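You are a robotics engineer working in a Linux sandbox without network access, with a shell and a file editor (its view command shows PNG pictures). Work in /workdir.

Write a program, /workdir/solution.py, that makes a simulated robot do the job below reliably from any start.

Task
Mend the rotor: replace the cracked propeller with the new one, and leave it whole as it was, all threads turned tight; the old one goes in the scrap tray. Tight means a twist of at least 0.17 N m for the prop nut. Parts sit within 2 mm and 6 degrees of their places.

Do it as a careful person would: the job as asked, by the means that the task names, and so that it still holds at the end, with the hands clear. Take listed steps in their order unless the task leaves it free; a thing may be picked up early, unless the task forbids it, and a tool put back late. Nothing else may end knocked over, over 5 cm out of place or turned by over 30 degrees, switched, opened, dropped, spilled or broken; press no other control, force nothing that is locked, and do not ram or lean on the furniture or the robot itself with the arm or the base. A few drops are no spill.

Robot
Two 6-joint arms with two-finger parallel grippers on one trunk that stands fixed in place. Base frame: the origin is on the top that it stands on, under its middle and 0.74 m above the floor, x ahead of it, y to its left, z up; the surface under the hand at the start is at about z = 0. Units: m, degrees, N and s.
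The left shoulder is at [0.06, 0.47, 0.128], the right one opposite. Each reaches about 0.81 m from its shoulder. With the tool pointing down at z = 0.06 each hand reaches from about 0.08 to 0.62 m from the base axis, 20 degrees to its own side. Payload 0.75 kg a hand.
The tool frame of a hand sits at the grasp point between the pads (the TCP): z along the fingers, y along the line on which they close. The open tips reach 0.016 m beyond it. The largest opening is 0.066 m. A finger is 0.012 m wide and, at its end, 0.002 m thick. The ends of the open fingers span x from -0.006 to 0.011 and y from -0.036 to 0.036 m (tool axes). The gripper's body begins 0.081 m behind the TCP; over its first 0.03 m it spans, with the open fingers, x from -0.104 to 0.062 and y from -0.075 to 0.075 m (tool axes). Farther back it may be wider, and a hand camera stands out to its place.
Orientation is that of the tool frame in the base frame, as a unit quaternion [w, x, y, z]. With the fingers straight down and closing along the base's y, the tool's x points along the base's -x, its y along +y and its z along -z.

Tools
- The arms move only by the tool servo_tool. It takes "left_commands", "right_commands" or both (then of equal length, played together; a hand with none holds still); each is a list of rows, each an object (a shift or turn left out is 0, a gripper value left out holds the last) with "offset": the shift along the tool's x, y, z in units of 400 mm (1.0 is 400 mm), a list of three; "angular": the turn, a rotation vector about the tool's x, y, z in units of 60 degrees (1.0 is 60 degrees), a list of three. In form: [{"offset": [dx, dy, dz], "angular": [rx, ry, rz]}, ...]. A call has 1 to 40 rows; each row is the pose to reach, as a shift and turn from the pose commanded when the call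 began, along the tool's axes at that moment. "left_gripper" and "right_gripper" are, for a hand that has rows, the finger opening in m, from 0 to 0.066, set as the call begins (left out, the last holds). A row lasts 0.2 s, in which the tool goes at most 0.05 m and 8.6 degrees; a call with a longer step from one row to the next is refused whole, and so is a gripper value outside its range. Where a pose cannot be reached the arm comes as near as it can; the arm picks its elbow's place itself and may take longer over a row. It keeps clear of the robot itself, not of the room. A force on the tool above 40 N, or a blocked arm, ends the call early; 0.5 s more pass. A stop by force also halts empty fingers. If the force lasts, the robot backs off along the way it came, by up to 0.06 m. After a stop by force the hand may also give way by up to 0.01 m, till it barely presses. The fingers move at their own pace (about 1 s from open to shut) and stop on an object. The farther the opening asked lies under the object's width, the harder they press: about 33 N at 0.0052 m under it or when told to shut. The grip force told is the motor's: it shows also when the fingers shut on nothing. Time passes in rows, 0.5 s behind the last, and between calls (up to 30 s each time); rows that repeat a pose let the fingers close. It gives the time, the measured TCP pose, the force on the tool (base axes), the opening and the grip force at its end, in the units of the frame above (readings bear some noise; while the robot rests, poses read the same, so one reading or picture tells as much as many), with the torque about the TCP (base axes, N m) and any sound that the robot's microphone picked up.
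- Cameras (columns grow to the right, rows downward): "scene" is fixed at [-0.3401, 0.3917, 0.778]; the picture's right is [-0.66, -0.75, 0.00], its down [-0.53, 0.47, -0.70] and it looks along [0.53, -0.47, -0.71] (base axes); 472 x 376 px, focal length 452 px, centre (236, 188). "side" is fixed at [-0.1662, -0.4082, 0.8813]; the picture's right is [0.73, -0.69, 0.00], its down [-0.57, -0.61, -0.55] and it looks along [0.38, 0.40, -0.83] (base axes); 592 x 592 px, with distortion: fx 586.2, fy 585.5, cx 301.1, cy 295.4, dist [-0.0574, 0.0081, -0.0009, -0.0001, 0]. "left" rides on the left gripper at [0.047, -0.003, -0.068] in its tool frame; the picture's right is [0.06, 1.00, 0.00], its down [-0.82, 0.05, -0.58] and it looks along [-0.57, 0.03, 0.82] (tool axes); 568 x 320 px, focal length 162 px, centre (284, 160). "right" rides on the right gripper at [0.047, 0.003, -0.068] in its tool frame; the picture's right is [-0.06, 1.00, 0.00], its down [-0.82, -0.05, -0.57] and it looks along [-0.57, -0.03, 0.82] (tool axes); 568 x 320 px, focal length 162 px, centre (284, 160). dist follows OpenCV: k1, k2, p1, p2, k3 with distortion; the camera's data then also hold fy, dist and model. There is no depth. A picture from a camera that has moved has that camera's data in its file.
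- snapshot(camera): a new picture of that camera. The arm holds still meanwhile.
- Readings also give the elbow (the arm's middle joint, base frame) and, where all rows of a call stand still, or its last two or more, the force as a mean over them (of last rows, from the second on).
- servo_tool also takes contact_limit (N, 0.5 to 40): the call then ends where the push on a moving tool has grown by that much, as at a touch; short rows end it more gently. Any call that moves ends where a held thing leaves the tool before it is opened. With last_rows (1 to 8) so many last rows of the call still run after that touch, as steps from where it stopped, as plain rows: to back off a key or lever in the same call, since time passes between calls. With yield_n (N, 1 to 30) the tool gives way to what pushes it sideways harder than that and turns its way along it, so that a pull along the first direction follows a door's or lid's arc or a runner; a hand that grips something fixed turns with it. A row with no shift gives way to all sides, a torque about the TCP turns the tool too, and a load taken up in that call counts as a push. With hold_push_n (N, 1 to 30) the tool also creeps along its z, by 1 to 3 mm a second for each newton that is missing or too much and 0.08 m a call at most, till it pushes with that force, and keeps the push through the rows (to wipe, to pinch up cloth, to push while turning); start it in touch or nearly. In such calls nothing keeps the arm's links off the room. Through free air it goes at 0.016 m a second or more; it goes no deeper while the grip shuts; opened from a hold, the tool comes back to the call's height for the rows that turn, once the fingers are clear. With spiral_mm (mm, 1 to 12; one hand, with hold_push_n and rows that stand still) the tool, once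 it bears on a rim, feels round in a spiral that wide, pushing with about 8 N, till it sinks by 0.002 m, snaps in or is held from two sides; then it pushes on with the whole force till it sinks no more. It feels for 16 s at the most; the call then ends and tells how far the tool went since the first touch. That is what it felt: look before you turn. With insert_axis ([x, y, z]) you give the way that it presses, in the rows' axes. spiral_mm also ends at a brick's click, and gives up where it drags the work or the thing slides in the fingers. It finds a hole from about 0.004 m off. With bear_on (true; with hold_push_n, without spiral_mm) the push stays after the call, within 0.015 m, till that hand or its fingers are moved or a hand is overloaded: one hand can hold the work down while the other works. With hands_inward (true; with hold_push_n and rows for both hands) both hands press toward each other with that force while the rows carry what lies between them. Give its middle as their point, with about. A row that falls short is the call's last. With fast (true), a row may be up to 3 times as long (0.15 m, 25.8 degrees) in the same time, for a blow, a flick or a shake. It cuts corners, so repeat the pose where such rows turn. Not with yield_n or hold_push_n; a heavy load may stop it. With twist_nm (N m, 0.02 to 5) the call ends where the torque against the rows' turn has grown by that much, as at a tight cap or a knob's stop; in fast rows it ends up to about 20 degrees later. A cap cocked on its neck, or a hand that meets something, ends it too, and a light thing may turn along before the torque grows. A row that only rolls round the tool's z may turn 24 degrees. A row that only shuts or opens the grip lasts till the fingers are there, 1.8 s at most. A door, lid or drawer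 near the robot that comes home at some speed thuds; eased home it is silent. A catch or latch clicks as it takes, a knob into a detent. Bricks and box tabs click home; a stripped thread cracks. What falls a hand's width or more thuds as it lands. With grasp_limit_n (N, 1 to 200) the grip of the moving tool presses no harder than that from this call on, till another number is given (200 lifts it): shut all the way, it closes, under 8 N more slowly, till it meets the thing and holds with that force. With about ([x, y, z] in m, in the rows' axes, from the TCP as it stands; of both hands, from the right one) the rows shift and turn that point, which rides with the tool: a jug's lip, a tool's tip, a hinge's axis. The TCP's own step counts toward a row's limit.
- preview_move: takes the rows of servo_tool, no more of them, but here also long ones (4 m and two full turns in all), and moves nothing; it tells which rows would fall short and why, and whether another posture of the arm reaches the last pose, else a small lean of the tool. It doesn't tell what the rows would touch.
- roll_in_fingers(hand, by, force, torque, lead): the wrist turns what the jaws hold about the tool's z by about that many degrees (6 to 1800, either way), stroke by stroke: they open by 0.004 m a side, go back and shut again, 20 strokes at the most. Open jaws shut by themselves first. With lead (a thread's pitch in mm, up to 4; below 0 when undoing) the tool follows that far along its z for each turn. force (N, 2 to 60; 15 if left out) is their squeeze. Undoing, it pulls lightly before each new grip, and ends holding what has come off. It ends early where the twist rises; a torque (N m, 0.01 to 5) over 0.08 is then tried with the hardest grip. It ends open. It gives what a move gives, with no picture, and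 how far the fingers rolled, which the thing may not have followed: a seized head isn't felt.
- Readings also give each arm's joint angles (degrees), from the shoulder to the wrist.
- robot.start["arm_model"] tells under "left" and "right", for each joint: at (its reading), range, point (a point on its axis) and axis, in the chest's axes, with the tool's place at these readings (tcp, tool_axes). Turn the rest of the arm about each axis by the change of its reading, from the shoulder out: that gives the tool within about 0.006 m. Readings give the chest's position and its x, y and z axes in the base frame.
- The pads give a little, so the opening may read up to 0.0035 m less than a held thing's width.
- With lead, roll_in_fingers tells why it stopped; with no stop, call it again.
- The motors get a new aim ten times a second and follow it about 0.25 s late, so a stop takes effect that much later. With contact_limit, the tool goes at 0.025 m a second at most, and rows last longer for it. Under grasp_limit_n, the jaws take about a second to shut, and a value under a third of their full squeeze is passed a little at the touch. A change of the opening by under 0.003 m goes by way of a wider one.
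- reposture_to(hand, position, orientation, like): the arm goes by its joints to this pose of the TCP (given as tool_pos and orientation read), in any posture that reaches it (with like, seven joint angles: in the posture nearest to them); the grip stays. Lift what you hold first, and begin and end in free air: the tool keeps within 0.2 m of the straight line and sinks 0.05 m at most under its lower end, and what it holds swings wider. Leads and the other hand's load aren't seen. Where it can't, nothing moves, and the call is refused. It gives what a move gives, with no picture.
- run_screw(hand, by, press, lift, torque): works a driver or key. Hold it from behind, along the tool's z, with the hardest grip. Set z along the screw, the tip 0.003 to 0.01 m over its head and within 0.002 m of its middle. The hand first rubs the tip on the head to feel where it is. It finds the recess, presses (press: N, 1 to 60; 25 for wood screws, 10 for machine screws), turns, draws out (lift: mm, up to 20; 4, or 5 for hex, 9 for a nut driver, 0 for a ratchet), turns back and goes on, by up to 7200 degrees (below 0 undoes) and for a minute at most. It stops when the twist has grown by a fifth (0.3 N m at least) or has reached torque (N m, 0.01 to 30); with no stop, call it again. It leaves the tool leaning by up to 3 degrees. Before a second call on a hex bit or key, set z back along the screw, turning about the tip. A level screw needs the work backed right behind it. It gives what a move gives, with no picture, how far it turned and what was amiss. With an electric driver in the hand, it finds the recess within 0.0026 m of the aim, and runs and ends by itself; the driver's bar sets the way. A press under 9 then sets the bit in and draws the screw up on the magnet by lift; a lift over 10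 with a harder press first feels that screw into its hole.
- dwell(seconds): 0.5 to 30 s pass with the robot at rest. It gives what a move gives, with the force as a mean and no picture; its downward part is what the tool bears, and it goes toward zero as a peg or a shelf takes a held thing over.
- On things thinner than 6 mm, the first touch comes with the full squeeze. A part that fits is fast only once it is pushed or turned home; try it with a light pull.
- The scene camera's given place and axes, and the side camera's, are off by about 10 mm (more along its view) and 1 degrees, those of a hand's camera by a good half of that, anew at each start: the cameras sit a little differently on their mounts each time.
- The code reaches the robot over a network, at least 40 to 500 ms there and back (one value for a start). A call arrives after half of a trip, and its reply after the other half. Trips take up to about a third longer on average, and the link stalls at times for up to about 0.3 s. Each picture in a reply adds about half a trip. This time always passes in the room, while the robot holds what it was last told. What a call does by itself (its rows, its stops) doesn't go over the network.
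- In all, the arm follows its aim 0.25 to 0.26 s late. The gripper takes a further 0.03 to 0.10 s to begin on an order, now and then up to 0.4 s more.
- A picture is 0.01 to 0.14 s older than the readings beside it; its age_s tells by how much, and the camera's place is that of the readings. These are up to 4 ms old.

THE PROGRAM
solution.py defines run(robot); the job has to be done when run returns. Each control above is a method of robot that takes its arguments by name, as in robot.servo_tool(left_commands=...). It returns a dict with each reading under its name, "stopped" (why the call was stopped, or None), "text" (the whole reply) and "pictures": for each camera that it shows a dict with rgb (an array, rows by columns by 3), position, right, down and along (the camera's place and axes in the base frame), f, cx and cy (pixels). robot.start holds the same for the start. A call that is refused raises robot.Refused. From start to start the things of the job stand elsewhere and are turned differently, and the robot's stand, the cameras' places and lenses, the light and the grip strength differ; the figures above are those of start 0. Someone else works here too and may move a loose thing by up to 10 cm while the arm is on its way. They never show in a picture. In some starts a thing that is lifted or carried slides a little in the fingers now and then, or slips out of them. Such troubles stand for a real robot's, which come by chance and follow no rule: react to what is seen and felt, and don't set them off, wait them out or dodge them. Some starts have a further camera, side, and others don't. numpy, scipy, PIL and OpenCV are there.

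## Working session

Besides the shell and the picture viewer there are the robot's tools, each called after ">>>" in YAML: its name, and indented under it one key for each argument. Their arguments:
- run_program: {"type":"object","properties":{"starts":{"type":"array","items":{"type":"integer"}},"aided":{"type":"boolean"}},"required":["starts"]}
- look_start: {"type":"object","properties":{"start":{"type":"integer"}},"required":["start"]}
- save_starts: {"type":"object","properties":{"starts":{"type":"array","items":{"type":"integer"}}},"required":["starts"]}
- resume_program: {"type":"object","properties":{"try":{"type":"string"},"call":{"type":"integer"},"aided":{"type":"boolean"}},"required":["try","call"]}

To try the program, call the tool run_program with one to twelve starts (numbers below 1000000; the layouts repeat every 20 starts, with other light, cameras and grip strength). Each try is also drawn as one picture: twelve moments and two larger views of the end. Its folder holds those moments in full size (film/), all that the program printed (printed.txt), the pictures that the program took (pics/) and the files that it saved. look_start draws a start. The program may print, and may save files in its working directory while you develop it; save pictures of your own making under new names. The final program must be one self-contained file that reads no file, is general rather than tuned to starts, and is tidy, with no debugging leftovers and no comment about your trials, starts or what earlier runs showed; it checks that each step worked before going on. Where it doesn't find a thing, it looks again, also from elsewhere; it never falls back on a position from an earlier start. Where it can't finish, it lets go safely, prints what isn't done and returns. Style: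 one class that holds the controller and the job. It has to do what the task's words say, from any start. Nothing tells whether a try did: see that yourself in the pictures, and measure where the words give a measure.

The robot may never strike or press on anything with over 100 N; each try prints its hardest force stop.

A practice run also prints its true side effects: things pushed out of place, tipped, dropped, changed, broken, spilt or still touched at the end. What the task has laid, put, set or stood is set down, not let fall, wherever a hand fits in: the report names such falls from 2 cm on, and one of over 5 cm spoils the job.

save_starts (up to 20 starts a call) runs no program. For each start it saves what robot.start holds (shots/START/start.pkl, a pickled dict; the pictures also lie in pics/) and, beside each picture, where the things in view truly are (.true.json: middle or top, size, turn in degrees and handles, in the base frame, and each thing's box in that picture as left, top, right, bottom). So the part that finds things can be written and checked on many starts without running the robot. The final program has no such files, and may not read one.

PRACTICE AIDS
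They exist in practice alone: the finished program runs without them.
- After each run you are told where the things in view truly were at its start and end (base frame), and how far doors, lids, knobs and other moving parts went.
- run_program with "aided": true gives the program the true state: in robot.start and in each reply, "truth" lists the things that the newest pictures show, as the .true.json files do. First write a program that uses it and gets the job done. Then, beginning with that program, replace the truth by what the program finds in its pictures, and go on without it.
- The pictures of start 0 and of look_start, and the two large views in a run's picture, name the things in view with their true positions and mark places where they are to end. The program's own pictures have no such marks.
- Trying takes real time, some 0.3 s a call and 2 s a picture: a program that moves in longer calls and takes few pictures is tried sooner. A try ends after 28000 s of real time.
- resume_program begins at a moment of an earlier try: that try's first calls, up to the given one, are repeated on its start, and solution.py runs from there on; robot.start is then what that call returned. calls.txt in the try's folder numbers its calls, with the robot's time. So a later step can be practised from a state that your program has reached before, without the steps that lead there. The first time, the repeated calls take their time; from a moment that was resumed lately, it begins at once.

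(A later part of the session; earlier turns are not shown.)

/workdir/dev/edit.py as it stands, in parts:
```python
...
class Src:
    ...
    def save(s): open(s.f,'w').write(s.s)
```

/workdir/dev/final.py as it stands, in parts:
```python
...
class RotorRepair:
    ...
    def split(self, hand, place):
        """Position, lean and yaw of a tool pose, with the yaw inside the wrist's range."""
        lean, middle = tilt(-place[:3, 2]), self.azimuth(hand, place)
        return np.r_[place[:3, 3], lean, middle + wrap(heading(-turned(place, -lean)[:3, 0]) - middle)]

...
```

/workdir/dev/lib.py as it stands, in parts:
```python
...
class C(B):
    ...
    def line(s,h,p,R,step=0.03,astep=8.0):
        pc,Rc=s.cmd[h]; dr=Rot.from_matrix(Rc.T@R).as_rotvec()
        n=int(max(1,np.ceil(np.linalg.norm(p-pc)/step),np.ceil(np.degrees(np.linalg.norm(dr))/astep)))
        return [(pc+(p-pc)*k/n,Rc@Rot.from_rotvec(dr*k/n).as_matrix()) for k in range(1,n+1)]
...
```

>>> run_program:
  starts: [701]
  aided: true

```text
start 701: the program ran to its end; ended at 717 s after 403 calls; force stops 0; side effects: none; picture: runs/036_start701/film.png
truly, at the start (base frame, m): new propeller middle [0.215, -0.311, 0.012], turned -57.0 degrees; prop washer middle [0.25, 0.01, 0.13], turned -90.0 degrees; prop nut middle [0.25, 0.01, 0.144], turned -90.0 degrees; cracked propeller middle [0.25, 0.01, 0.119], turned -90.0 degrees; scrap tray top [0.305, 0.26, 0.004], turned -90.0 degrees; leaflet middle [0.516, -0.077, 0.133], turned -93.0 degrees; peg board middle [0.254, -0.269, 0.008], turned -65.0 degrees; scrap tray middle [0.305, 0.26, 0.014], turned -90.0 degrees
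truly, at the end (base frame, m): new propeller middle [0.25, 0.01, 0.119], turned -90.0 degrees; prop washer middle [0.25, 0.01, 0.13], turned -107.0 degrees; prop nut middle [0.25, 0.01, 0.144], turned 137.0 degrees; cracked propeller middle [0.308, 0.256, 0.011], turned 0.0 degrees; scrap tray top [0.305, 0.26, 0.004], turned -90.0 degrees; peg board middle [0.254, -0.269, 0.008], turned -65.0 degrees; scrap tray middle [0.305, 0.26, 0.014], turned -90.0 degrees
```

```bash
cd /workdir; python3 - <<'P'
def seq(d):
    out=[];t0=0
    for l in open(d+'/calls.txt'):
        p=l.split(); n=int(p[0]); t=float(p[1]); out.append((n,t,p[3:])); 
    return out
for d in ('runs/032_start701','runs/036_start701'):
    s=seq(d); line=[];last=0
    for n,t,k in s:
        if k[0]=='snapshot': line.append('%d@%d(+%d)'%(n,t,n-last-1)); last=n
    print(d,' '.join(line))
    print([x for x in s if len(x[2])>1][:5])
P
grep -n "MISHAP\|STEP\|step\|UNSETT" runs/036_start701/log.txt | cut -c1-150 | head -20; ls runs/032_start701/pics | head -80 | tr '\n' ' '
```

```text
runs/032_start701 3@4(+2) 6@8(+2) 9@14(+2) 12@18(+2) 14@21(+1) 17@26(+2) 19@29(+1) 22@35(+2) 24@38(+1) 27@46(+2) 29@48(+1) 31@52(+1) 34@57(+2) 84@173(+49) 86@176(+1) 98@196(+11) 112@216(+13) 114@219(+1) 116@223(+1) 127@241(+10) 143@263(+15) 145@269(+1) 147@271(+1) 149@272(+1) 150@273(+0) 152@275(+1) 154@279(+1) 156@281(+1) 158@284(+1) 169@304(+10) 173@312(+3) 176@318(+2) 179@324(+2) 181@327(+1) 199@353(+17) 202@358(+2) 205@364(+2) 207@366(+1) 221@386(+13) 223@389(+1) 225@392(+1) 227@396(+1) 229@401(+1) 231@403(+1) 241@420(+9) 246@431(+4) 249@435(+2) 251@437(+1) 253@440(+1) 265@455(+11) 267@459(+1) 269@461(+1) 271@464(+1) 281@479(+9) 283@481(+1) 286@485(+2) 289@492(+2) 294@504(+4) 310@524(+15) 312@527(+1) 314@530(+1) 316@532(+1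) 373@678(+56) 394@706(+20)
[]
runs/036_start701 3@4(+2) 6@8(+2) 9@14(+2) 12@18(+2) 14@21(+1) 17@26(+2) 19@29(+1) 22@36(+2) 24@38(+1) 27@46(+2) 29@49(+1) 31@53(+1) 34@58(+2) 81@171(+46) 83@174(+1) 96@195(+12) 110@215(+13) 112@218(+1) 114@222(+1) 125@240(+10) 145@267(+19) 147@272(+1) 149@274(+1) 151@276(+1) 152@277(+0) 154@279(+1) 156@283(+1) 158@285(+1) 160@289(+1) 171@308(+10) 175@317(+3) 178@322(+2) 181@329(+2) 183@331(+1) 200@356(+16) 203@362(+2) 206@368(+2) 208@370(+1) 220@386(+11) 222@389(+1) 224@393(+1) 226@395(+1) 228@400(+1) 230@403(+1) 234@412(+3) 240@419(+5) 245@431(+4) 248@435(+2) 250@438(+1) 252@440(+1) 265@457(+12) 267@461(+1) 269@463(+1) 271@465(+1) 280@479(+8) 286@486(+5) 288@488(+1) 291@493(+2) 294@499(+2) 298@509(+3) 310@525(+11) 312@528(+1) 314@531(+1) 316@533(+1) 321@543(+4) 379@683(+57) 401@710(+21)
[]
106:[194 348s] MISHAP the fingers do not close on the new propeller [ 214.1  -303.5    46.5  -140.15   77.02  -14.91] true(218,-309,13 y-54 t0)
000_left.json 000_left.png 000_right.json 000_right.png 000_scene.json 000_scene.png 000_side.json 000_side.png 003_left.json 003_left.png 007_left.json 007_left.png 011_right.json 011_right.png 015_right.json 015_right.png 017_right.json 017_right.png 021_left.json 021_left.png 023_left.json 023_left.png 027_right.json 027_right.png 030_right.json 030_right.png 034_left.json 034_left.png 036_left.json 036_left.png 039_left.json 039_left.png 043_left.json 043_left.png 108_left.json 108_left.png 111_left.json 111_left.png 125_left.json 125_left.png 140_left.json 140_left.png 143_left.json 143_left.png 145_left.json 145_left.png 157_left.json 157_left.png 175_left.json 175_left.png 177_left.json 177_left.png 180_left.json 180_left.png 182_left.json 182_left.png 183_left.json 183_left.png 185_left.json 185_left.png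 187_left.json 187_left.png 189_left.json 189_left.png 191_left.json 191_left.png 204_left.json 204_left.png 208_right.json 208_right.png 212_right.json 212_right.png 215_right.json 215_right.png 217_right.json 217_right.png 236_right.json 236_right.png 240_right.json 240_right.png 
```

```bash
cd /workdir; sed -n 92,122p runs/036_start701/log.txt | cut -c1-230; sed -n 182,200p runs/036_start701/text.txt | cut -c1-220; sed -n 180,200p runs/032_start701/calls.txt | tr '\n' ';'
```

```text
[168 303s]   settle left 0.1/-44.5/1.5 5.4/-34.4/0.1 1.2/-22.7/0.1 0.8/-10.8/0.3
[171 308s] tray v030 [311.82 258.5   -2.55   0.11   2.79   2.87] 0.79
[171 308s] in tray v030 [310.66 257.02   2.7   -0.76   0.53  92.66] 0.90 [ 138.75   -1.85   12.07 -141.25   -0.81   11.43] true(308,256,11 y0 t0)
[171 308s] ===== fit_part new propeller
[172 312s] rest left [ 3.4  -1.4  -7.5   0.51  1.28 -0.56]
[175 317s] stand right v031 [252.24  11.78 140.3   -0.1   -0.54  -3.31] 0.97 [0.   0.   0.   0.95 0.   0.9  0.   1.  ]
[178 322s] spot new propeller v032 [ 223.62 -311.65    3.07    2.    -18.6    30.31] 0.94 true(215,-311,12 y-57 t21)
[178 322s]   approach new propeller 8 11.64 [ 217.39 -310.91   18.09    6.76  -17.21    0.    120.58]
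[181 329s] part new propeller v033 [ 224.34 -304.89    9.96    5.3   -22.19   30.97] 0.93 [1.   1.   1.   0.   0.   0.85 0.92 0.94] true(215,-311,12 y-57 t21)
[181 329s]   approach new propeller 8 13.74 [ 217.43 -305.31   24.69   10.97  -19.69    0.    121.38]
[183 331s] part new propeller v034 [ 221.37 -303.76    8.64    5.98  -21.16   31.66] 0.90 [1.   1.   1.   0.   0.   0.78 0.91 0.91] true(215,-311,12 y-57 t21)
[188 338s]   settle right 9.9/36.7/1.2 3.6/25.4/0.5 0.7/13.6/0.3 0.7/4.3/0.2 0.9/1.0/0.3
[190 342s]   seized new propeller [-0.15  0.74  2.09  0.8  -0.93  0.06] F [-1.  1.  6.] Tz -0.14 w 34.1 j6 -36.0
[194 348s]   settle right 0.4/-24.8/1.2 4.0/-16.0/0.5 1.9/-5.2/0.2
[194 348s] MISHAP the fingers do not close on the new propeller [ 214.1  -303.5    46.5  -140.15   77.02  -14.91] true(218,-309,13 y-54 t0)
[194 348s] ===== fit_part new propeller
[196 350s]   settle right 2.8/-23.6/2.8 2.3/-13.7/1.3
[200 356s] stand right v035 [252.18  12.18 139.62  -0.03  -0.09  -3.16] 0.94 [0.   0.   0.   0.87 0.   0.94 0.   1.  ]
[203 362s] spot new propeller v036 [ 224.08 -309.91    5.05   -0.19   -0.54   34.  ] 0.98 true(218,-309,13 y-54 t0)
[203 362s]   approach new propeller 8 2.61 [ 222.24 -307.42   21.03   -0.03   -0.57    0.    124.  ]
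[206 368s] part new propeller v037 [ 223.76 -309.86    6.66    0.62   -0.2    35.18] 0.97 [1.   1.   1.   0.   0.   0.91 1.   0.97] true(218,-309,13 y-54 t0)
[206 368s]   approach new propeller 8 2.60 [ 222.03 -307.58   22.69    0.64    0.     -0.    125.18]
[208 370s] part new propeller v038 [ 222.86 -309.13    6.72    0.91    0.38   35.74] 0.96 [1.   1.   1.   0.   0.   0.83 1.   0.98] true(218,-309,13 y-54 t0)
[213 377s]   settle right 1.9/34.1/1.3 0.8/21.9/0.8 0.4/11.3/0.2 0.6/2.5/0.5 0.6/0.6/0.2
[215 381s]   seized new propeller [-0.09 -0.69 -0.77  0.88 -0.65 -0.2 ] F [0. 0. 5.] Tz -0.04 w 31.8 j6 -74.9
[218 385s]   settle right 0.1/-19.7/1.2 2.9/-12.0/0.6 0.8/-4.0/0.1
[220 386s] grip new propeller v039 [ 0.13  0.69 -0.58  0.32 -0.51  0.52] 0.87 [0.92 1.   1.   0.   0.   0.59 0.   0.91] depth 13.2 true(219,-309,29 y-53 t1)
[222 389s] grip new propeller v040 [-0.02 -0.12  0.11  0.07  0.07 -0.02] 0.77 [1.   1.   1.   0.   0.   0.16 0.   0.85] depth 13.3 true(218,-303,161 y-52 t1)
[224 392s] grip new propeller v041 [ 0.01  0.12 -0.21  0.14 -0.1   0.03] 0.82 [1.   1.   1.   0.   0.   0.3  0.   0.91] depth 13.1 true(194,-242,181 y-52 t1)
[226 395s] grip new propeller v042 [ 0.02 -0.1   0.21 -0.09  0.07 -0.01] 0.71 [0.97 1.   1.   0.   0.   0.21 0.   0.75] depth 13.3 true(193,-242,192 y-90 t1)
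[228 400s] grip new propeller v043 [-0.02 -0.06  0.13 -0.22 -0.03  0.04] 0.64 [0.88 1.   1.   0.   0.   0.42 0.   0.59] depth 13.4 true(245,-38,172 y-90 t1)
182 servo_tool {} 331.2 [ 207.5 -310.4   65.9] F [-1.  0.  4.] T [-0.09  0.06 -0.09] w 66.4 []
183 snapshot {'camera': 'right'} None ['taken']
184 servo_tool {'right_gripper': 0.046} 333.4 [ 207.4 -310.9   64.7] F [-3. -0.  4.] T [-0.19  0.05 -0.1 ] w 46.2 []
185 servo_tool {} 334.5 [ 212.1 -306.8   53.4] F [-0.  2.  6.] T [-0.19  0.08 -0.11] w 46.2 []
186 servo_tool {} 335.6 [ 214.2 -304.7   41.6] F [-0.  1.  5.] T [-0.21  0.09 -0.11] w 46.2 []
187 servo_tool {} 336.8 [ 214.8 -303.6   32.3] F [-0.  0.  5.] T [-0.2   0.08 -0.11] w 46.2 []
188 servo_tool {} 337.9 [ 214.9 -303.5   29. ] F [-2.  1.  4.] T [-0.24  0.04 -0.08] w 46.2 []
189 servo_tool {'hold_push_n': 2, 'insert_axis': [-0.07287618418469748, 0.3821607336899002, 0.9212178001994294]} 340.8 [ 215.  -303.3   25.9] F [ 1. -1.  5.] T [0.18 0.08 0.08] w 46.2 []
190 servo_tool {'grasp_limit_n': 200, 'right_gripper': 0.0} 342.2 [ 214.6 -303.6   25.6] F [-1.  1.  6.] T [-0.22  0.05 -0.14] w 34.1 []
191 servo_tool {'right_gripper': 0.049} 343.9 [ 215.9 -302.8   26.7] F [4. 2. 2.] T [-0.13  0.02 -0.06] w 48.4 []
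192 servo_tool {} 345.2 [ 215.9 -303.2   26.9] F [ 4.  3. -4.] T [0.25 0.03 0.08] w 49.3 []
193 servo_tool {} 346.4 [ 213.8 -306.2   35.7] F [ 2. -1. -7.] T [ 0.17 -0.07  0.09] w 49.3 []
194 servo_tool {} 347.6 [ 214.1 -303.5   46.5] F [ 1.  0. -6.] T [ 0.24 -0.02  0.01] w 49.3 []
195 servo_tool {} 348.7 [ 216.5 -302.    52.9] F [ 0.  2. -6.] T [ 0.17 -0.06  0.09] w 49.3 []
196 servo_tool {} 349.8 [ 215.6 -301.8   62.8] F [ 0.  1. -6.] T [ 0.18 -0.08  0.05] w 49.3 []
197 servo_tool {'right_gripper': 0.066} 351.9 [ 219.8 -297.6  197.6] F [ 1.  1. -4.] T [ 0.17 -0.13  0.04] w 66.4 []
198 servo_tool {'right_gripper': 0.066} 355.1 [253.1  14.1 202.6] F [ -6. -15.  -6.] T [ 0.15 -0.13 -0.03] w 66.4 []
199 servo_tool {'right_gripper': 0.066} 356.4 [253.2  14.6 151.4] F [ 6. 16.  3.] T [-0.25  0.01  0.  ] w 66.4 []
200 snapshot {'camera': 'right'} None ['taken']
180 326.6 s servo_tool;181 327.1 s snapshot;182 328.9 s servo_tool;183 330.0 s servo_tool;184 331.1 s servo_tool;185 332.3 s servo_tool;186 333.4 s servo_tool;187 336.4 s servo_tool;188 337.7 s servo_tool;189 339.0 s servo_tool;190 340.4 s servo_tool;191 341.5 s servo_tool;192 342.8 s servo_tool;193 344.0 s servo_tool;194 345.2 s servo_tool;195 346.4 s servo_tool;196 348.3 s servo_tool;197 351.5 s servo_tool;198 352.9 s servo_tool;199 353.3 s snapshot;200 354.9 s servo_tool;
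```

```bash
cd /workdir; python3 - <<'P'
from PIL import Image
ims=[Image.open('runs/036_start701/%s.png'%n) for n in ('v032','v033','v034','v036')]
W=Image.new('RGB',(1136,640))
for i,m in enumerate(ims): W.paste(m,((i%2)*568,(i//2)*320))
W.save('/tmp/m.png')
P
cat > /workdir/solution.py <<'P'
def run(robot):
    print(robot.start['stopped'], robot.start['right_opening'], robot.start['right_wrist_force'], robot.start['right_tool_pos'])
P
```

```text
(no output)
```

View /tmp/m.png

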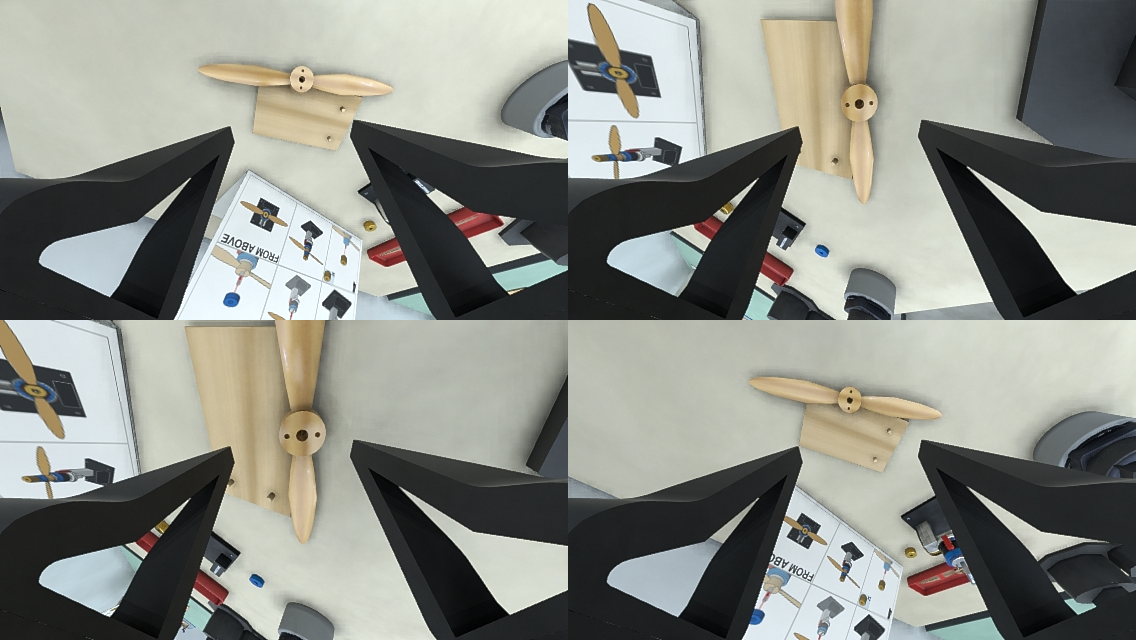

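>>> resume_program:
  try: "runs/032_start701"
  call: 188
  aided: true

```text
start 701: the program ran to its end; ended at 338 s after 0 calls; force stops 1, the hardest at 48 N; side effects: rotor new is still touched; picture: runs/037_start701/film.png
truly, at the start (base frame, m): new propeller middle [0.215, -0.311, 0.012], turned -57.0 degrees; prop washer middle [0.25, 0.01, 0.13], turned -90.0 degrees; prop nut middle [0.25, 0.01, 0.144], turned -90.0 degrees; cracked propeller middle [0.25, 0.01, 0.119], turned -90.0 degrees; scrap tray top [0.305, 0.26, 0.004], turned -90.0 degrees; leaflet middle [0.516, -0.077, 0.133], turned -93.0 degrees; peg board middle [0.254, -0.269, 0.008], turned -65.0 degrees; scrap tray middle [0.305, 0.26, 0.014], turned -90.0 degrees
truly, at the end (base frame, m): new propeller middle [0.214, -0.312, 0.012], turned -50.0 degrees; prop washer middle [0.129, 0.003, 0.005], turned -109.0 degrees; prop nut middle [0.368, 0.08, 0.01], turned 116.0 degrees; cracked propeller middle [0.302, 0.254, 0.011], turned 0.0 degrees; scrap tray top [0.305, 0.26, 0.004], turned -90.0 degrees; peg board middle [0.254, -0.27, 0.008], turned -65.0 degrees; scrap tray middle [0.305, 0.26, 0.014], turned -90.0 degrees; leaflet middle [0.516, -0.077, 0.133], turned -93.0 degrees
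stopped in row 1 (right hand): the force on the tool passed its limit at 48 N (the readings are from after the stop); the commanded pose is now the measured one 0.0398 [4.1, -0.6, 1.7] [0.2145, -0.3068, 0.0247]
```

>>> resume_program:
  try: "runs/032_start701"
  call: 189
  aided: true

```text
start 701: the program ran to its end; ended at 339 s after 0 calls; force stops 1, the hardest at 48 N; side effects: rotor new is still touched; picture: runs/038_start701/film.png
truly, at the start (base frame, m): new propeller middle [0.215, -0.311, 0.012], turned -57.0 degrees; prop washer middle [0.25, 0.01, 0.13], turned -90.0 degrees; prop nut middle [0.25, 0.01, 0.144], turned -90.0 degrees; cracked propeller middle [0.25, 0.01, 0.119], turned -90.0 degrees; scrap tray top [0.305, 0.26, 0.004], turned -90.0 degrees; leaflet middle [0.516, -0.077, 0.133], turned -93.0 degrees; peg board middle [0.254, -0.269, 0.008], turned -65.0 degrees; scrap tray middle [0.305, 0.26, 0.014], turned -90.0 degrees
truly, at the end (base frame, m): new propeller middle [0.216, -0.309, 0.013], turned -50.0 degrees; prop washer middle [0.129, 0.003, 0.005], turned -109.0 degrees; prop nut middle [0.368, 0.08, 0.01], turned 116.0 degrees; cracked propeller middle [0.302, 0.254, 0.011], turned 0.0 degrees; scrap tray top [0.305, 0.26, 0.004], turned -90.0 degrees; peg board middle [0.254, -0.27, 0.008], turned -65.0 degrees; scrap tray middle [0.305, 0.26, 0.014], turned -90.0 degrees; leaflet middle [0.516, -0.077, 0.133], turned -93.0 degrees
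None 0.0338 [1.6, -0.5, 0.0] [0.2137, -0.3058, 0.025]
```

>>> resume_program:
  try: "runs/032_start701"
  call: 195
  aided: true

```text
start 701: the program ran to its end; ended at 347 s after 0 calls; force stops 1, the hardest at 48 N; side effects: none; picture: runs/039_start701/film.png
truly, at the start (base frame, m): new propeller middle [0.215, -0.311, 0.012], turned -57.0 degrees; prop washer middle [0.25, 0.01, 0.13], turned -90.0 degrees; prop nut middle [0.25, 0.01, 0.144], turned -90.0 degrees; cracked propeller middle [0.25, 0.01, 0.119], turned -90.0 degrees; scrap tray top [0.305, 0.26, 0.004], turned -90.0 degrees; leaflet middle [0.516, -0.077, 0.133], turned -93.0 degrees; peg board middle [0.254, -0.269, 0.008], turned -65.0 degrees; scrap tray middle [0.305, 0.26, 0.014], turned -90.0 degrees
truly, at the end (base frame, m): new propeller middle [0.213, -0.311, 0.011], turned -53.0 degrees; prop washer middle [0.129, 0.003, 0.005], turned -109.0 degrees; prop nut middle [0.368, 0.08, 0.01], turned 116.0 degrees; cracked propeller middle [0.302, 0.254, 0.011], turned 0.0 degrees; scrap tray top [0.305, 0.26, 0.004], turned -90.0 degrees; peg board middle [0.254, -0.27, 0.008], turned -65.0 degrees; scrap tray middle [0.305, 0.26, 0.014], turned -90.0 degrees; leaflet middle [0.516, -0.077, 0.133], turned -93.0 degrees
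None 0.049 [-0.7, 1.8, -7.1] [0.2147, -0.3048, 0.0621]
```

>>> resume_program:
  try: "runs/032_start701"
  call: 221
  aided: true

```text
start 701: the program ran to its end; ended at 386 s after 0 calls; force stops 1, the hardest at 51 N; side effects: rotor new is still touched; picture: runs/040_start701/film.png
truly, at the start (base frame, m): new propeller middle [0.215, -0.311, 0.012], turned -57.0 degrees; prop washer middle [0.25, 0.01, 0.13], turned -90.0 degrees; prop nut middle [0.25, 0.01, 0.144], turned -90.0 degrees; cracked propeller middle [0.25, 0.01, 0.119], turned -90.0 degrees; scrap tray top [0.305, 0.26, 0.004], turned -90.0 degrees; leaflet middle [0.516, -0.077, 0.133], turned -93.0 degrees; peg board middle [0.254, -0.269, 0.008], turned -65.0 degrees; scrap tray middle [0.305, 0.26, 0.014], turned -90.0 degrees
truly, at the end (base frame, m): new propeller middle [0.191, -0.319, 0.085], turned -51.0 degrees; prop washer middle [0.129, 0.003, 0.005], turned -109.0 degrees; prop nut middle [0.368, 0.08, 0.01], turned 116.0 degrees; cracked propeller middle [0.302, 0.254, 0.011], turned 0.0 degrees; scrap tray top [0.305, 0.26, 0.004], turned -90.0 degrees; peg board middle [0.254, -0.27, 0.008], turned -65.0 degrees; scrap tray middle [0.305, 0.26, 0.014], turned -90.0 degrees; leaflet middle [0.516, -0.077, 0.133], turned -93.0 degrees
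None 0.0318 [2.6, 1.8, -4.9] [0.193, -0.3177, 0.0964]
```

```bash
cd /workdir; cp dev/final_v2.py solution.py; md5sum solution.py
```

```text
159c403f62266c31dbc956fd7aa96381  solution.py
```

>>> run_program:
  starts: [712,713,714,715,716,717,718,719,721,724,728,741]

```text
start 712: the program ran to its end; ended at 735 s after 447 calls; force stops 0; side effects: none; picture: runs/041_start712/film.png
truly, at the start (base frame, m): new propeller middle [0.312, -0.254, 0.013], turned -180.0 degrees; prop washer middle [0.3, -0.04, 0.13], turned -90.0 degrees; prop nut middle [0.3, -0.04, 0.144], turned -90.0 degrees; cracked propeller middle [0.3, -0.04, 0.119], turned -90.0 degrees; scrap tray top [0.355, 0.21, 0.004], turned -90.0 degrees; scrap tray middle [0.355, 0.21, 0.014], turned -90.0 degrees; peg board middle [0.316, -0.329, 0.008], turned -74.0 degrees; leaflet middle [0.639, -0.159, 0.133], turned -95.0 degrees
truly, at the end (base frame, m): new propeller middle [0.3, -0.04, 0.119], turned -90.0 degrees; prop washer middle [0.3, -0.04, 0.13], turned -87.0 degrees; prop nut middle [0.3, -0.04, 0.144], turned 75.0 degrees; cracked propeller middle [0.36, 0.212, 0.011], turned -2.0 degrees; scrap tray top [0.355, 0.217, 0.004], turned -91.0 degrees; peg board middle [0.314, -0.326, 0.008], turned -75.0 degrees; scrap tray middle [0.355, 0.217, 0.014], turned -91.0 degrees

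start 713: the program ran to its end; ended at 592 s after 399 calls; force stops 2, the hardest at 53 N; side effects: none; picture: runs/041_start713/film.png
truly, at the start (base frame, m): new propeller middle [0.195, -0.284, 0.007], turned -97.0 degrees; prop washer middle [0.3, 0.06, 0.13], turned -90.0 degrees; prop nut middle [0.3, 0.06, 0.144], turned -90.0 degrees; cracked propeller middle [0.3, 0.06, 0.119], turned -90.0 degrees; scrap tray top [0.355, 0.31, 0.004], turned -90.0 degrees; peg board middle [0.33, -0.18, 0.008], turned -90.0 degrees; scrap tray middle [0.355, 0.31, 0.014], turned -90.0 degrees; leaflet middle [0.572, -0.137, 0.133], turned -111.0 degrees
truly, at the end (base frame, m): new propeller middle [0.3, 0.06, 0.119], turned -90.0 degrees; prop washer middle [0.3, 0.06, 0.13], turned -93.0 degrees; prop nut middle [0.3, 0.06, 0.144], turned 138.0 degrees; cracked propeller middle [0.35, 0.306, 0.011], turned 1.0 degrees; scrap tray top [0.355, 0.308, 0.004], turned -90.0 degrees; scrap tray middle [0.355, 0.308, 0.014], turned -90.0 degrees; peg board middle [0.33, -0.18, 0.008], turned -90.0 degrees

start 714: the program ran to its end; ended at 547 s after 361 calls; force stops 0; side effects: none; picture: runs/041_start714/film.png
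truly, at the start (base frame, m): new propeller middle [0.323, -0.377, 0.007], turned -4.0 degrees; prop washer middle [0.25, 0.01, 0.13], turned -90.0 degrees; prop nut middle [0.25, 0.01, 0.144], turned -90.0 degrees; cracked propeller middle [0.25, 0.01, 0.119], turned -90.0 degrees; scrap tray top [0.305, 0.26, 0.004], turned -90.0 degrees; peg board middle [0.28, -0.23, 0.008], turned -90.0 degrees; scrap tray middle [0.305, 0.26, 0.014], turned -90.0 degrees; leaflet middle [0.607, -0.018, 0.133], turned -88.0 degrees
truly, at the end (base frame, m): new propeller middle [0.25, 0.01, 0.119], turned 90.0 degrees; prop washer middle [0.25, 0.01, 0.13], turned -82.0 degrees; prop nut middle [0.25, 0.01, 0.144], turned 145.0 degrees; cracked propeller middle [0.302, 0.258, 0.011], turned 0.0 degrees; scrap tray top [0.305, 0.26, 0.004], turned -90.0 degrees; scrap tray middle [0.305, 0.26, 0.014], turned -90.0 degrees; peg board middle [0.28, -0.23, 0.008], turned -90.0 degrees

start 715: the program ran to its end; ended at 654 s after 364 calls; force stops 0; side effects: none; picture: runs/041_start715/film.png
truly, at the start (base frame, m): new propeller middle [0.221, -0.252, 0.013], turned 136.0 degrees; prop washer middle [0.15, 0.01, 0.13], turned -90.0 degrees; prop nut middle [0.15, 0.01, 0.144], turned -90.0 degrees; cracked propeller middle [0.15, 0.01, 0.119], turned -90.0 degrees; scrap tray top [0.205, 0.26, 0.004], turned -90.0 degrees; leaflet middle [0.471, -0.135, 0.133], turned -87.0 degrees; peg board middle [0.201, -0.186, 0.008], turned -95.0 degrees; scrap tray middle [0.205, 0.26, 0.014], turned -90.0 degrees
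truly, at the end (base frame, m): new propeller middle [0.15, 0.01, 0.119], turned 89.0 degrees; prop washer middle [0.15, 0.01, 0.13], turned -95.0 degrees; prop nut middle [0.15, 0.01, 0.144], turned 141.0 degrees; cracked propeller middle [0.202, 0.256, 0.011], turned -2.0 degrees; scrap tray top [0.205, 0.26, 0.004], turned -90.0 degrees; scrap tray middle [0.205, 0.26, 0.014], turned -90.0 degrees; peg board middle [0.206, -0.18, 0.008], turned -95.0 degrees; leaflet middle [0.471, -0.135, 0.133], turned -87.0 degrees

start 716: the program ran to its end; ended at 575 s after 356 calls; force stops 0; side effects: none; picture: runs/041_start716/film.png
truly, at the start (base frame, m): new propeller middle [0.245, -0.204, 0.01], turned 114.0 degrees; prop washer middle [0.15, 0.01, 0.13], turned -90.0 degrees; prop nut middle [0.15, 0.01, 0.144], turned -90.0 degrees; cracked propeller middle [0.15, 0.01, 0.119], turned -90.0 degrees; scrap tray top [0.205, 0.26, 0.004], turned -90.0 degrees; leaflet middle [0.462, -0.12, 0.133], turned -93.0 degrees; peg board middle [0.18, -0.23, 0.008], turned -90.0 degrees; scrap tray middle [0.205, 0.26, 0.014], turned -90.0 degrees
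truly, at the end (base frame, m): new propeller middle [0.15, 0.01, 0.119], turned 90.0 degrees; prop washer middle [0.15, 0.01, 0.13], turned -107.0 degrees; prop nut middle [0.15, 0.01, 0.144], turned 129.0 degrees; cracked propeller middle [0.208, 0.258, 0.011], turned 1.0 degrees; scrap tray top [0.205, 0.26, 0.004], turned -90.0 degrees; scrap tray middle [0.205, 0.26, 0.014], turned -90.0 degrees; peg board middle [0.18, -0.23, 0.008], turned -90.0 degrees; leaflet middle [0.462, -0.12, 0.133], turned -93.0 degrees

start 717: the program ran to its end; ended at 545 s after 368 calls; force stops 0; side effects: none; picture: runs/041_start717/film.png
truly, at the start (base frame, m): new propeller middle [0.243, -0.265, 0.011], turned 62.0 degrees; prop washer middle [0.1, -0.09, 0.13], turned -90.0 degrees; prop nut middle [0.1, -0.09, 0.144], turned -90.0 degrees; cracked propeller middle [0.1, -0.09, 0.119], turned -90.0 degrees; scrap tray top [0.155, 0.16, 0.004], turned -90.0 degrees; leaflet middle [0.451, -0.138, 0.133], turned -94.0 degrees; peg board middle [0.173, -0.322, 0.008], turned -103.0 degrees
truly, at the end (base frame, m): new propeller middle [0.1, -0.09, 0.119], turned 89.0 degrees; prop washer middle [0.1, -0.09, 0.13], turned 15.0 degrees; prop nut middle [0.1, -0.09, 0.144], turned 140.0 degrees; cracked propeller middle [0.146, 0.155, 0.011], turned 2.0 degrees; scrap tray top [0.155, 0.16, 0.004], turned -90.0 degrees; peg board middle [0.172, -0.322, 0.008], turned -103.0 degrees; leaflet middle [0.451, -0.138, 0.133], turned -94.0 degrees; scrap tray middle [0.155, 0.16, 0.014], turned -90.0 degrees

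start 718: the program ran to its end; ended at 619 s after 370 calls; force stops 0; side effects: none; picture: runs/041_start718/film.png
truly, at the start (base frame, m): new propeller middle [0.134, -0.208, 0.013], turned 56.0 degrees; prop washer middle [0.15, 0.01, 0.13], turned -90.0 degrees; prop nut middle [0.15, 0.01, 0.144], turned -90.0 degrees; cracked propeller middle [0.15, 0.01, 0.119], turned -90.0 degrees; scrap tray top [0.205, 0.26, 0.004], turned -90.0 degrees; leaflet middle [0.465, -0.056, 0.133], turned -83.0 degrees; scrap tray middle [0.205, 0.26, 0.014], turned -90.0 degrees; peg board middle [0.117, -0.241, 0.008], turned -83.0 degrees
truly, at the end (base frame, m): new propeller middle [0.15, 0.01, 0.119], turned 90.0 degrees; prop washer middle [0.15, 0.01, 0.13], turned -96.0 degrees; prop nut middle [0.15, 0.01, 0.144], turned 168.0 degrees; cracked propeller middle [0.207, 0.257, 0.011], turned -1.0 degrees; scrap tray top [0.205, 0.26, 0.004], turned -90.0 degrees; scrap tray middle [0.205, 0.26, 0.014], turned -90.0 degrees; peg board middle [0.122, -0.243, 0.008], turned -83.0 degrees; leaflet middle [0.465, -0.056, 0.133], turned -83.0 degrees

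start 719: the program ran to its end; ended at 571 s after 391 calls; force stops 0; side effects: none; picture: runs/041_start719/film.png
truly, at the start (base frame, m): new propeller middle [0.0, -0.274, 0.007], turned 79.0 degrees; prop washer middle [0.15, 0.01, 0.13], turned -90.0 degrees; prop nut middle [0.15, 0.01, 0.144], turned -90.0 degrees; cracked propeller middle [0.15, 0.01, 0.119], turned -90.0 degrees; scrap tray top [0.205, 0.26, 0.004], turned -90.0 degrees; leaflet middle [0.406, -0.159, 0.133], turned -98.0 degrees; scrap tray middle [0.205, 0.26, 0.014], turned -90.0 degrees; peg board middle [0.18, -0.23, 0.008], turned -90.0 degrees
truly, at the end (base frame, m): new propeller middle [0.15, 0.01, 0.119], turned 90.0 degrees; prop washer middle [0.15, 0.01, 0.13], turned -138.0 degrees; prop nut middle [0.15, 0.01, 0.144], turned 142.0 degrees; cracked propeller middle [0.202, 0.256, 0.011], turned 0.0 degrees; scrap tray top [0.205, 0.26, 0.004], turned -90.0 degrees; scrap tray middle [0.205, 0.26, 0.014], turned -90.0 degrees; peg board middle [0.18, -0.23, 0.008], turned -90.0 degrees; leaflet middle [0.406, -0.159, 0.133], turned -98.0 degrees

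start 721: the program ran to its end; ended at 634 s after 368 calls; force stops 0; side effects: none; picture: runs/041_start721/film.png
truly, at the start (base frame, m): new propeller middle [0.215, -0.311, 0.012], turned -57.0 degrees; prop washer middle [0.25, 0.01, 0.13], turned -90.0 degrees; prop nut middle [0.25, 0.01, 0.144], turned -90.0 degrees; cracked propeller middle [0.25, 0.01, 0.119], turned -90.0 degrees; scrap tray top [0.305, 0.26, 0.004], turned -90.0 degrees; scrap tray middle [0.305, 0.26, 0.014], turned -90.0 degrees; peg board middle [0.254, -0.269, 0.008], turned -65.0 degrees; leaflet middle [0.516, -0.077, 0.133], turned -93.0 degrees
truly, at the end (base frame, m): new propeller middle [0.225, -0.308, 0.017], turned -57.0 degrees; prop washer middle [0.13, 0.003, 0.005], turned -109.0 degrees; prop nut middle [0.368, 0.079, 0.01], turned 124.0 degrees; cracked propeller middle [0.303, 0.256, 0.011], turned 0.0 degrees; scrap tray top [0.305, 0.26, 0.004], turned -90.0 degrees; peg board middle [0.271, -0.258, 0.008], turned -59.0 degrees; scrap tray middle [0.305, 0.26, 0.014], turned -90.0 degrees
Stopped, as the new propeller is nowhere to be seen. Not done: fit the new propeller; fit the prop washer; fit and tighten the prop nut.

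start 724: the program ran to its end; ended at 539 s after 355 calls; force stops 0; side effects: none; picture: runs/041_start724/film.png
truly, at the start (base frame, m): new propeller middle [0.253, -0.274, 0.012], turned -136.0 degrees; prop washer middle [0.3, 0.06, 0.13], turned -90.0 degrees; prop nut middle [0.3, 0.06, 0.144], turned -90.0 degrees; cracked propeller middle [0.3, 0.06, 0.119], turned -90.0 degrees; scrap tray top [0.355, 0.31, 0.004], turned -90.0 degrees; scrap tray middle [0.355, 0.31, 0.014], turned -90.0 degrees; peg board middle [0.311, -0.202, 0.008], turned -107.0 degrees; leaflet middle [0.661, 0.139, 0.133], turned -91.0 degrees
truly, at the end (base frame, m): new propeller middle [0.3, 0.06, 0.119], turned -90.0 degrees; prop washer middle [0.3, 0.06, 0.13], turned -90.0 degrees; prop nut middle [0.3, 0.06, 0.144], turned 149.0 degrees; cracked propeller middle [0.356, 0.313, 0.011], turned -1.0 degrees; scrap tray top [0.355, 0.315, 0.004], turned -90.0 degrees; scrap tray middle [0.355, 0.315, 0.014], turned -90.0 degrees; peg board middle [0.313, -0.203, 0.008], turned -106.0 degrees

start 728: the program ran to its end; ended at 612 s after 364 calls; force stops 0; side effects: none; picture: runs/041_start728/film.png
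truly, at the start (base frame, m): new propeller middle [0.228, -0.301, 0.012], turned 91.0 degrees; prop washer middle [0.25, 0.01, 0.13], turned -90.0 degrees; prop nut middle [0.25, 0.01, 0.144], turned -90.0 degrees; cracked propeller middle [0.25, 0.01, 0.119], turned -90.0 degrees; scrap tray top [0.305, 0.26, 0.004], turned -90.0 degrees; peg board middle [0.231, -0.214, 0.008], turned -84.0 degrees; leaflet middle [0.511, -0.127, 0.133], turned -101.0 degrees; scrap tray middle [0.305, 0.26, 0.014], turned -90.0 degrees
truly, at the end (base frame, m): new propeller middle [0.25, 0.01, 0.119], turned 90.0 degrees; prop washer middle [0.25, 0.01, 0.13], turned -89.0 degrees; prop nut middle [0.25, 0.01, 0.144], turned 137.0 degrees; cracked propeller middle [0.31, 0.261, 0.011], turned 0.0 degrees; scrap tray top [0.305, 0.26, 0.004], turned -90.0 degrees; scrap tray middle [0.305, 0.26, 0.014], turned -90.0 degrees; peg board middle [0.235, -0.213, 0.008], turned -84.0 degrees; leaflet middle [0.511, -0.127, 0.133], turned -101.0 degrees

start 741: the program ran to its end; ended at 733 s after 384 calls; force stops 0; side effects: none; picture: runs/041_start741/film.png
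truly, at the start (base frame, m): new propeller middle [0.215, -0.311, 0.012], turned -57.0 degrees; prop washer middle [0.25, 0.01, 0.13], turned -90.0 degrees; prop nut middle [0.25, 0.01, 0.144], turned -90.0 degrees; cracked propeller middle [0.25, 0.01, 0.119], turned -90.0 degrees; scrap tray top [0.305, 0.26, 0.004], turned -90.0 degrees; scrap tray middle [0.305, 0.26, 0.014], turned -90.0 degrees; leaflet middle [0.516, -0.077, 0.133], turned -93.0 degrees; peg board middle [0.254, -0.269, 0.008], turned -65.0 degrees
truly, at the end (base frame, m): new propeller middle [0.25, 0.01, 0.119], turned -90.0 degrees; prop washer middle [0.25, 0.01, 0.13], turned -107.0 degrees; prop nut middle [0.25, 0.01, 0.144], turned 137.0 degrees; cracked propeller middle [0.304, 0.253, 0.011], turned 0.0 degrees; scrap tray top [0.305, 0.26, 0.004], turned -90.0 degrees; peg board middle [0.264, -0.262, 0.008], turned -59.0 degrees; scrap tray middle [0.305, 0.26, 0.014], turned -90.0 degrees
```

```bash
cd /workdir; md5sum solution.py; wc -c runs/041_start*/printed.txt | tr '\n' ';'; echo; ls runs/041_start721/pics | grep png | tail -50 | tr '\n' ' '; echo; python3 - <<'P'
def seq(d):
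    out=[]
    for l in open(d+'/calls.txt'):
        p=l.split(); out.append((int(p[0]),float(p[1]),p[3:]))
    return out
for d in ('runs/041_start721','runs/041_start713','runs/041_start712'):
    s=seq(d); line=[];last=0
    for n,t,k in s:
        if k[0]=='snapshot': line.append('%d@%d(+%d)'%(n,t,n-last-1)); last=n
    print(d,' '.join(line[12:]))
P
```

```text
159c403f62266c31dbc956fd7aa96381  solution.py
  0 runs/041_start712/printed.txt;  0 runs/041_start713/printed.txt;  0 runs/041_start714/printed.txt;  0 runs/041_start715/printed.txt;  0 runs/041_start716/printed.txt;  0 runs/041_start717/printed.txt;  0 runs/041_start718/printed.txt;  0 runs/041_start719/printed.txt;137 runs/041_start721/printed.txt;  0 runs/041_start724/printed.txt;  0 runs/041_start728/printed.txt;  0 runs/041_start741/printed.txt;137 total;
248_right.png 251_left.png 254_right.png 258_left.png 261_right.png 264_left.png 268_right.png 271_left.png 279_right.png 282_right.png 284_right.png 287_left.png 291_right.png 294_left.png 297_right.png 300_left.png 304_right.png 307_left.png 310_right.png 313_left.png 317_right.png 320_left.png 328_right.png 331_right.png 333_right.png 336_left.png 339_right.png 342_left.png 346_right.png 349_left.png 352_right.png 355_left.png 359_right.png 362_left.png 365_right.png 368_left.png 376_right.png 379_right.png 381_right.png 384_left.png 387_right.png 391_left.png 394_right.png 397_left.png 400_right.png 403_left.png 407_right.png 410_left.png 413_right.png 416_left.png 
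runs/041_start721 34@46(+2) 78@141(+43) 80@143(+1) 93@160(+12) 107@174(+13) 109@177(+1) 111@179(+1) 122@194(+10) 139@212(+16) 141@217(+1) 143@218(+1) 145@219(+1) 146@219(+0) 148@221(+1) 150@224(+1) 152@225(+1) 154@227(+1) 165@243(+10) 169@251(+3) 172@255(+2) 175@261(+2) 177@262(+1) 194@282(+16) 197@287(+2) 199@289(+1) 202@294(+2) 205@299(+2) 208@304(+2) 211@310(+2) 214@318(+2) 217@323(+2) 220@328(+2) 223@334(+2) 226@343(+2) 229@352(+2) 232@360(+2) 239@372(+6) 242@376(+2) 244@379(+1) 247@383(+2) 250@388(+2) 253@394(+2) 256@400(+2) 259@407(+2) 262@413(+2) 265@417(+2) 268@424(+2) 271@433(+2) 274@441(+2) 277@449(+2) 284@461(+6) 287@465(+2) 289@468(+1) 292@472(+2) 295@477(+2) 298@483(+2) 301@489(+2) 304@496(+2) 307@502(+2) 310@506(+2) 313@513(+2) 316@522(+2) 319@531(+2) 322@539(+2) 329@551(+6) 332@555(+2) 334@558(+1) 337@562(+2) 340@567(+2) 343@573(+2) 346@579(+2) 349@586(+2) 352@592(+2) 355@596(+2) 358@603(+2) 361@612(+2) 364@620(+2) 367@629(+2)
runs/041_start713 34@48(+2) 78@148(+43) 80@151(+1) 92@167(+11) 106@182(+13) 108@185(+1) 110@187(+1) 122@203(+11) 139@222(+16) 141@227(+1) 143@228(+1) 145@230(+1) 146@230(+0) 148@232(+1) 150@235(+1) 152@236(+1) 154@239(+1) 165@255(+10) 169@263(+3) 172@268(+2) 175@272(+2) 177@274(+1) 197@298(+19) 200@302(+2) 203@307(+2) 205@309(+1) 219@324(+13) 221@327(+1) 223@329(+1) 225@331(+1) 227@336(+1) 229@338(+1) 256@367(+26) 261@376(+4) 264@380(+2) 266@382(+1) 268@383(+1) 279@395(+10) 281@398(+1) 283@400(+1) 285@401(+1) 298@417(+12) 300@419(+1) 303@422(+2) 305@424(+1) 307@425(+1) 318@437(+10) 320@440(+1) 322@442(+1) 324@444(+1) 376@566(+51) 397@587(+20)
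runs/041_start712 33@52(+2) 86@166(+52) 88@169(+1) 100@187(+11) 115@207(+14) 117@210(+1) 119@213(+1) 132@237(+12) 148@258(+15) 150@263(+1) 152@265(+1) 153@265(+0) 155@268(+1) 157@272(+1) 159@273(+1) 161@277(+1) 172@296(+10) 176@305(+3) 179@309(+2) 182@314(+2) 184@315(+1) 197@332(+12) 199@335(+1) 201@339(+1) 203@343(+1) 205@347(+1) 207@350(+1) 226@380(+18) 228@382(+1) 231@386(+2) 233@389(+1) 235@391(+1) 247@405(+11) 249@409(+1) 251@411(+1) 253@413(+1) 265@429(+11) 267@431(+1) 270@435(+2) 273@442(+2) 275@444(+1) 290@462(+14) 292@465(+1) 295@473(+2) 297@475(+1) 321@506(+23) 323@509(+1) 340@535(+16) 343@539(+2) 345@541(+1) 347@543(+1) 358@557(+10) 360@560(+1) 362@563(+1) 364@565(+1) 416@696(+51) 445@729(+28)
```

View /workdir/runs/041_start721/film.png

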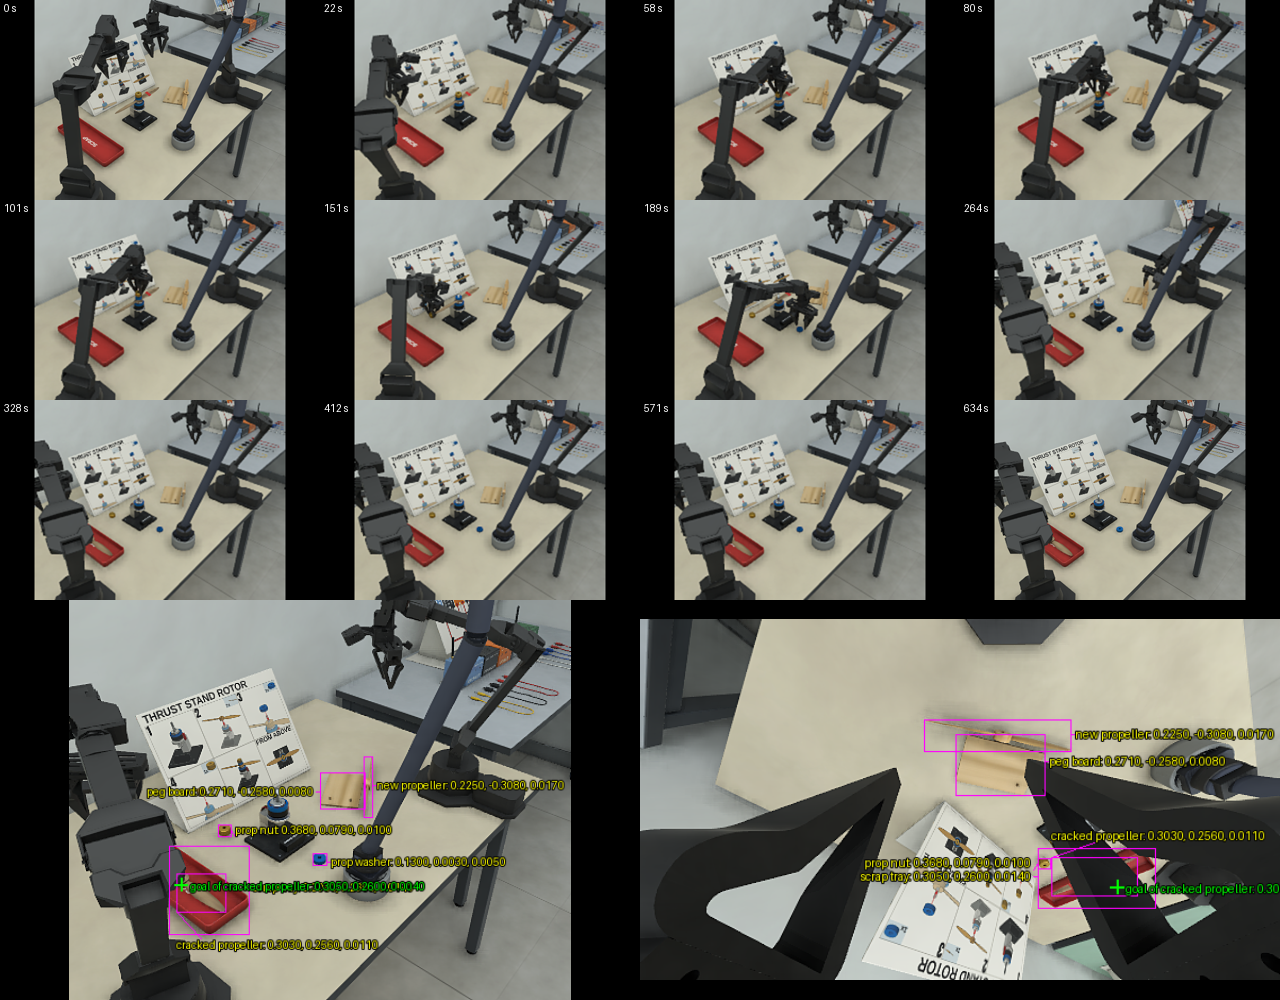

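```bash
cd /workdir; sed -n 177,194p runs/041_start721/calls.txt | awk '{printf "%s:%.1f ", $1, $2-l; l=$2}'; echo; sed -n 177,197p runs/041_start713/calls.txt | awk '{printf "%s:%.1f ", $1, $2-l; l=$2}'; echo;  sed -n 205,256p runs/041_start713/calls.txt | awk '{printf "%s:%.1f ", $1, $2-l; l=$2}'; echo
python3 - <<'P'
from PIL import Image
import glob
def pics(d):
    return sorted(p for p in glob.glob(d+'/pics/*.png') if '/000_' not in p)
a=pics('runs/041_start721'); b=pics('runs/041_start713')
def idx(d,call):
    n=0
    for l in open(d+'/calls.txt'):
        p=l.split()
        if p[3]=='snapshot':
            if int(p[0])==call: return n
            n+=1
sel=[a[idx('runs/041_start721',c)] for c in (177,197)]+[b[idx('runs/041_start713',c)] for c in (177,205,219,229)]
W=Image.new('RGB',(1136,960))
for i,m in enumerate(sel): W.paste(Image.open(m),((i%2)*568,(i//2)*320))
W.save('/tmp/m.png')
P
```

```text
177:262.6 178:1.6 179:0.8 180:0.9 181:0.9 182:0.8 183:2.6 184:1.3 185:1.4 186:0.9 187:0.8 188:0.8 189:0.9 190:0.8 191:1.7 192:2.8 193:1.0 194:0.2 
177:274.2 178:1.2 179:0.9 180:0.9 181:0.9 182:0.9 183:2.7 184:1.0 185:1.1 186:0.8 187:0.9 188:0.9 189:0.9 190:1.5 191:1.5 192:0.9 193:0.9 194:1.5 195:3.3 196:1.0 197:0.2 
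205:309.5 206:1.2 207:0.9 208:0.9 209:0.9 210:0.8 211:2.7 212:1.0 213:1.1 214:1.0 215:0.9 216:0.9 217:1.3 218:1.5 219:0.2 220:2.3 221:0.2 222:2.1 223:0.2 224:1.5 225:0.2 226:4.7 227:0.2 228:1.7 229:0.2 230:1.3 231:0.9 232:0.9 233:0.9 234:0.9 235:0.9 236:0.9 237:0.8 238:0.9 239:0.9 240:0.9 241:0.9 242:0.9 243:0.9 244:0.9 245:0.8 246:0.9 247:0.9 248:4.7 249:1.1 250:0.8 251:0.9 252:1.0 253:1.1 254:1.7 255:1.1 256:0.2 
```

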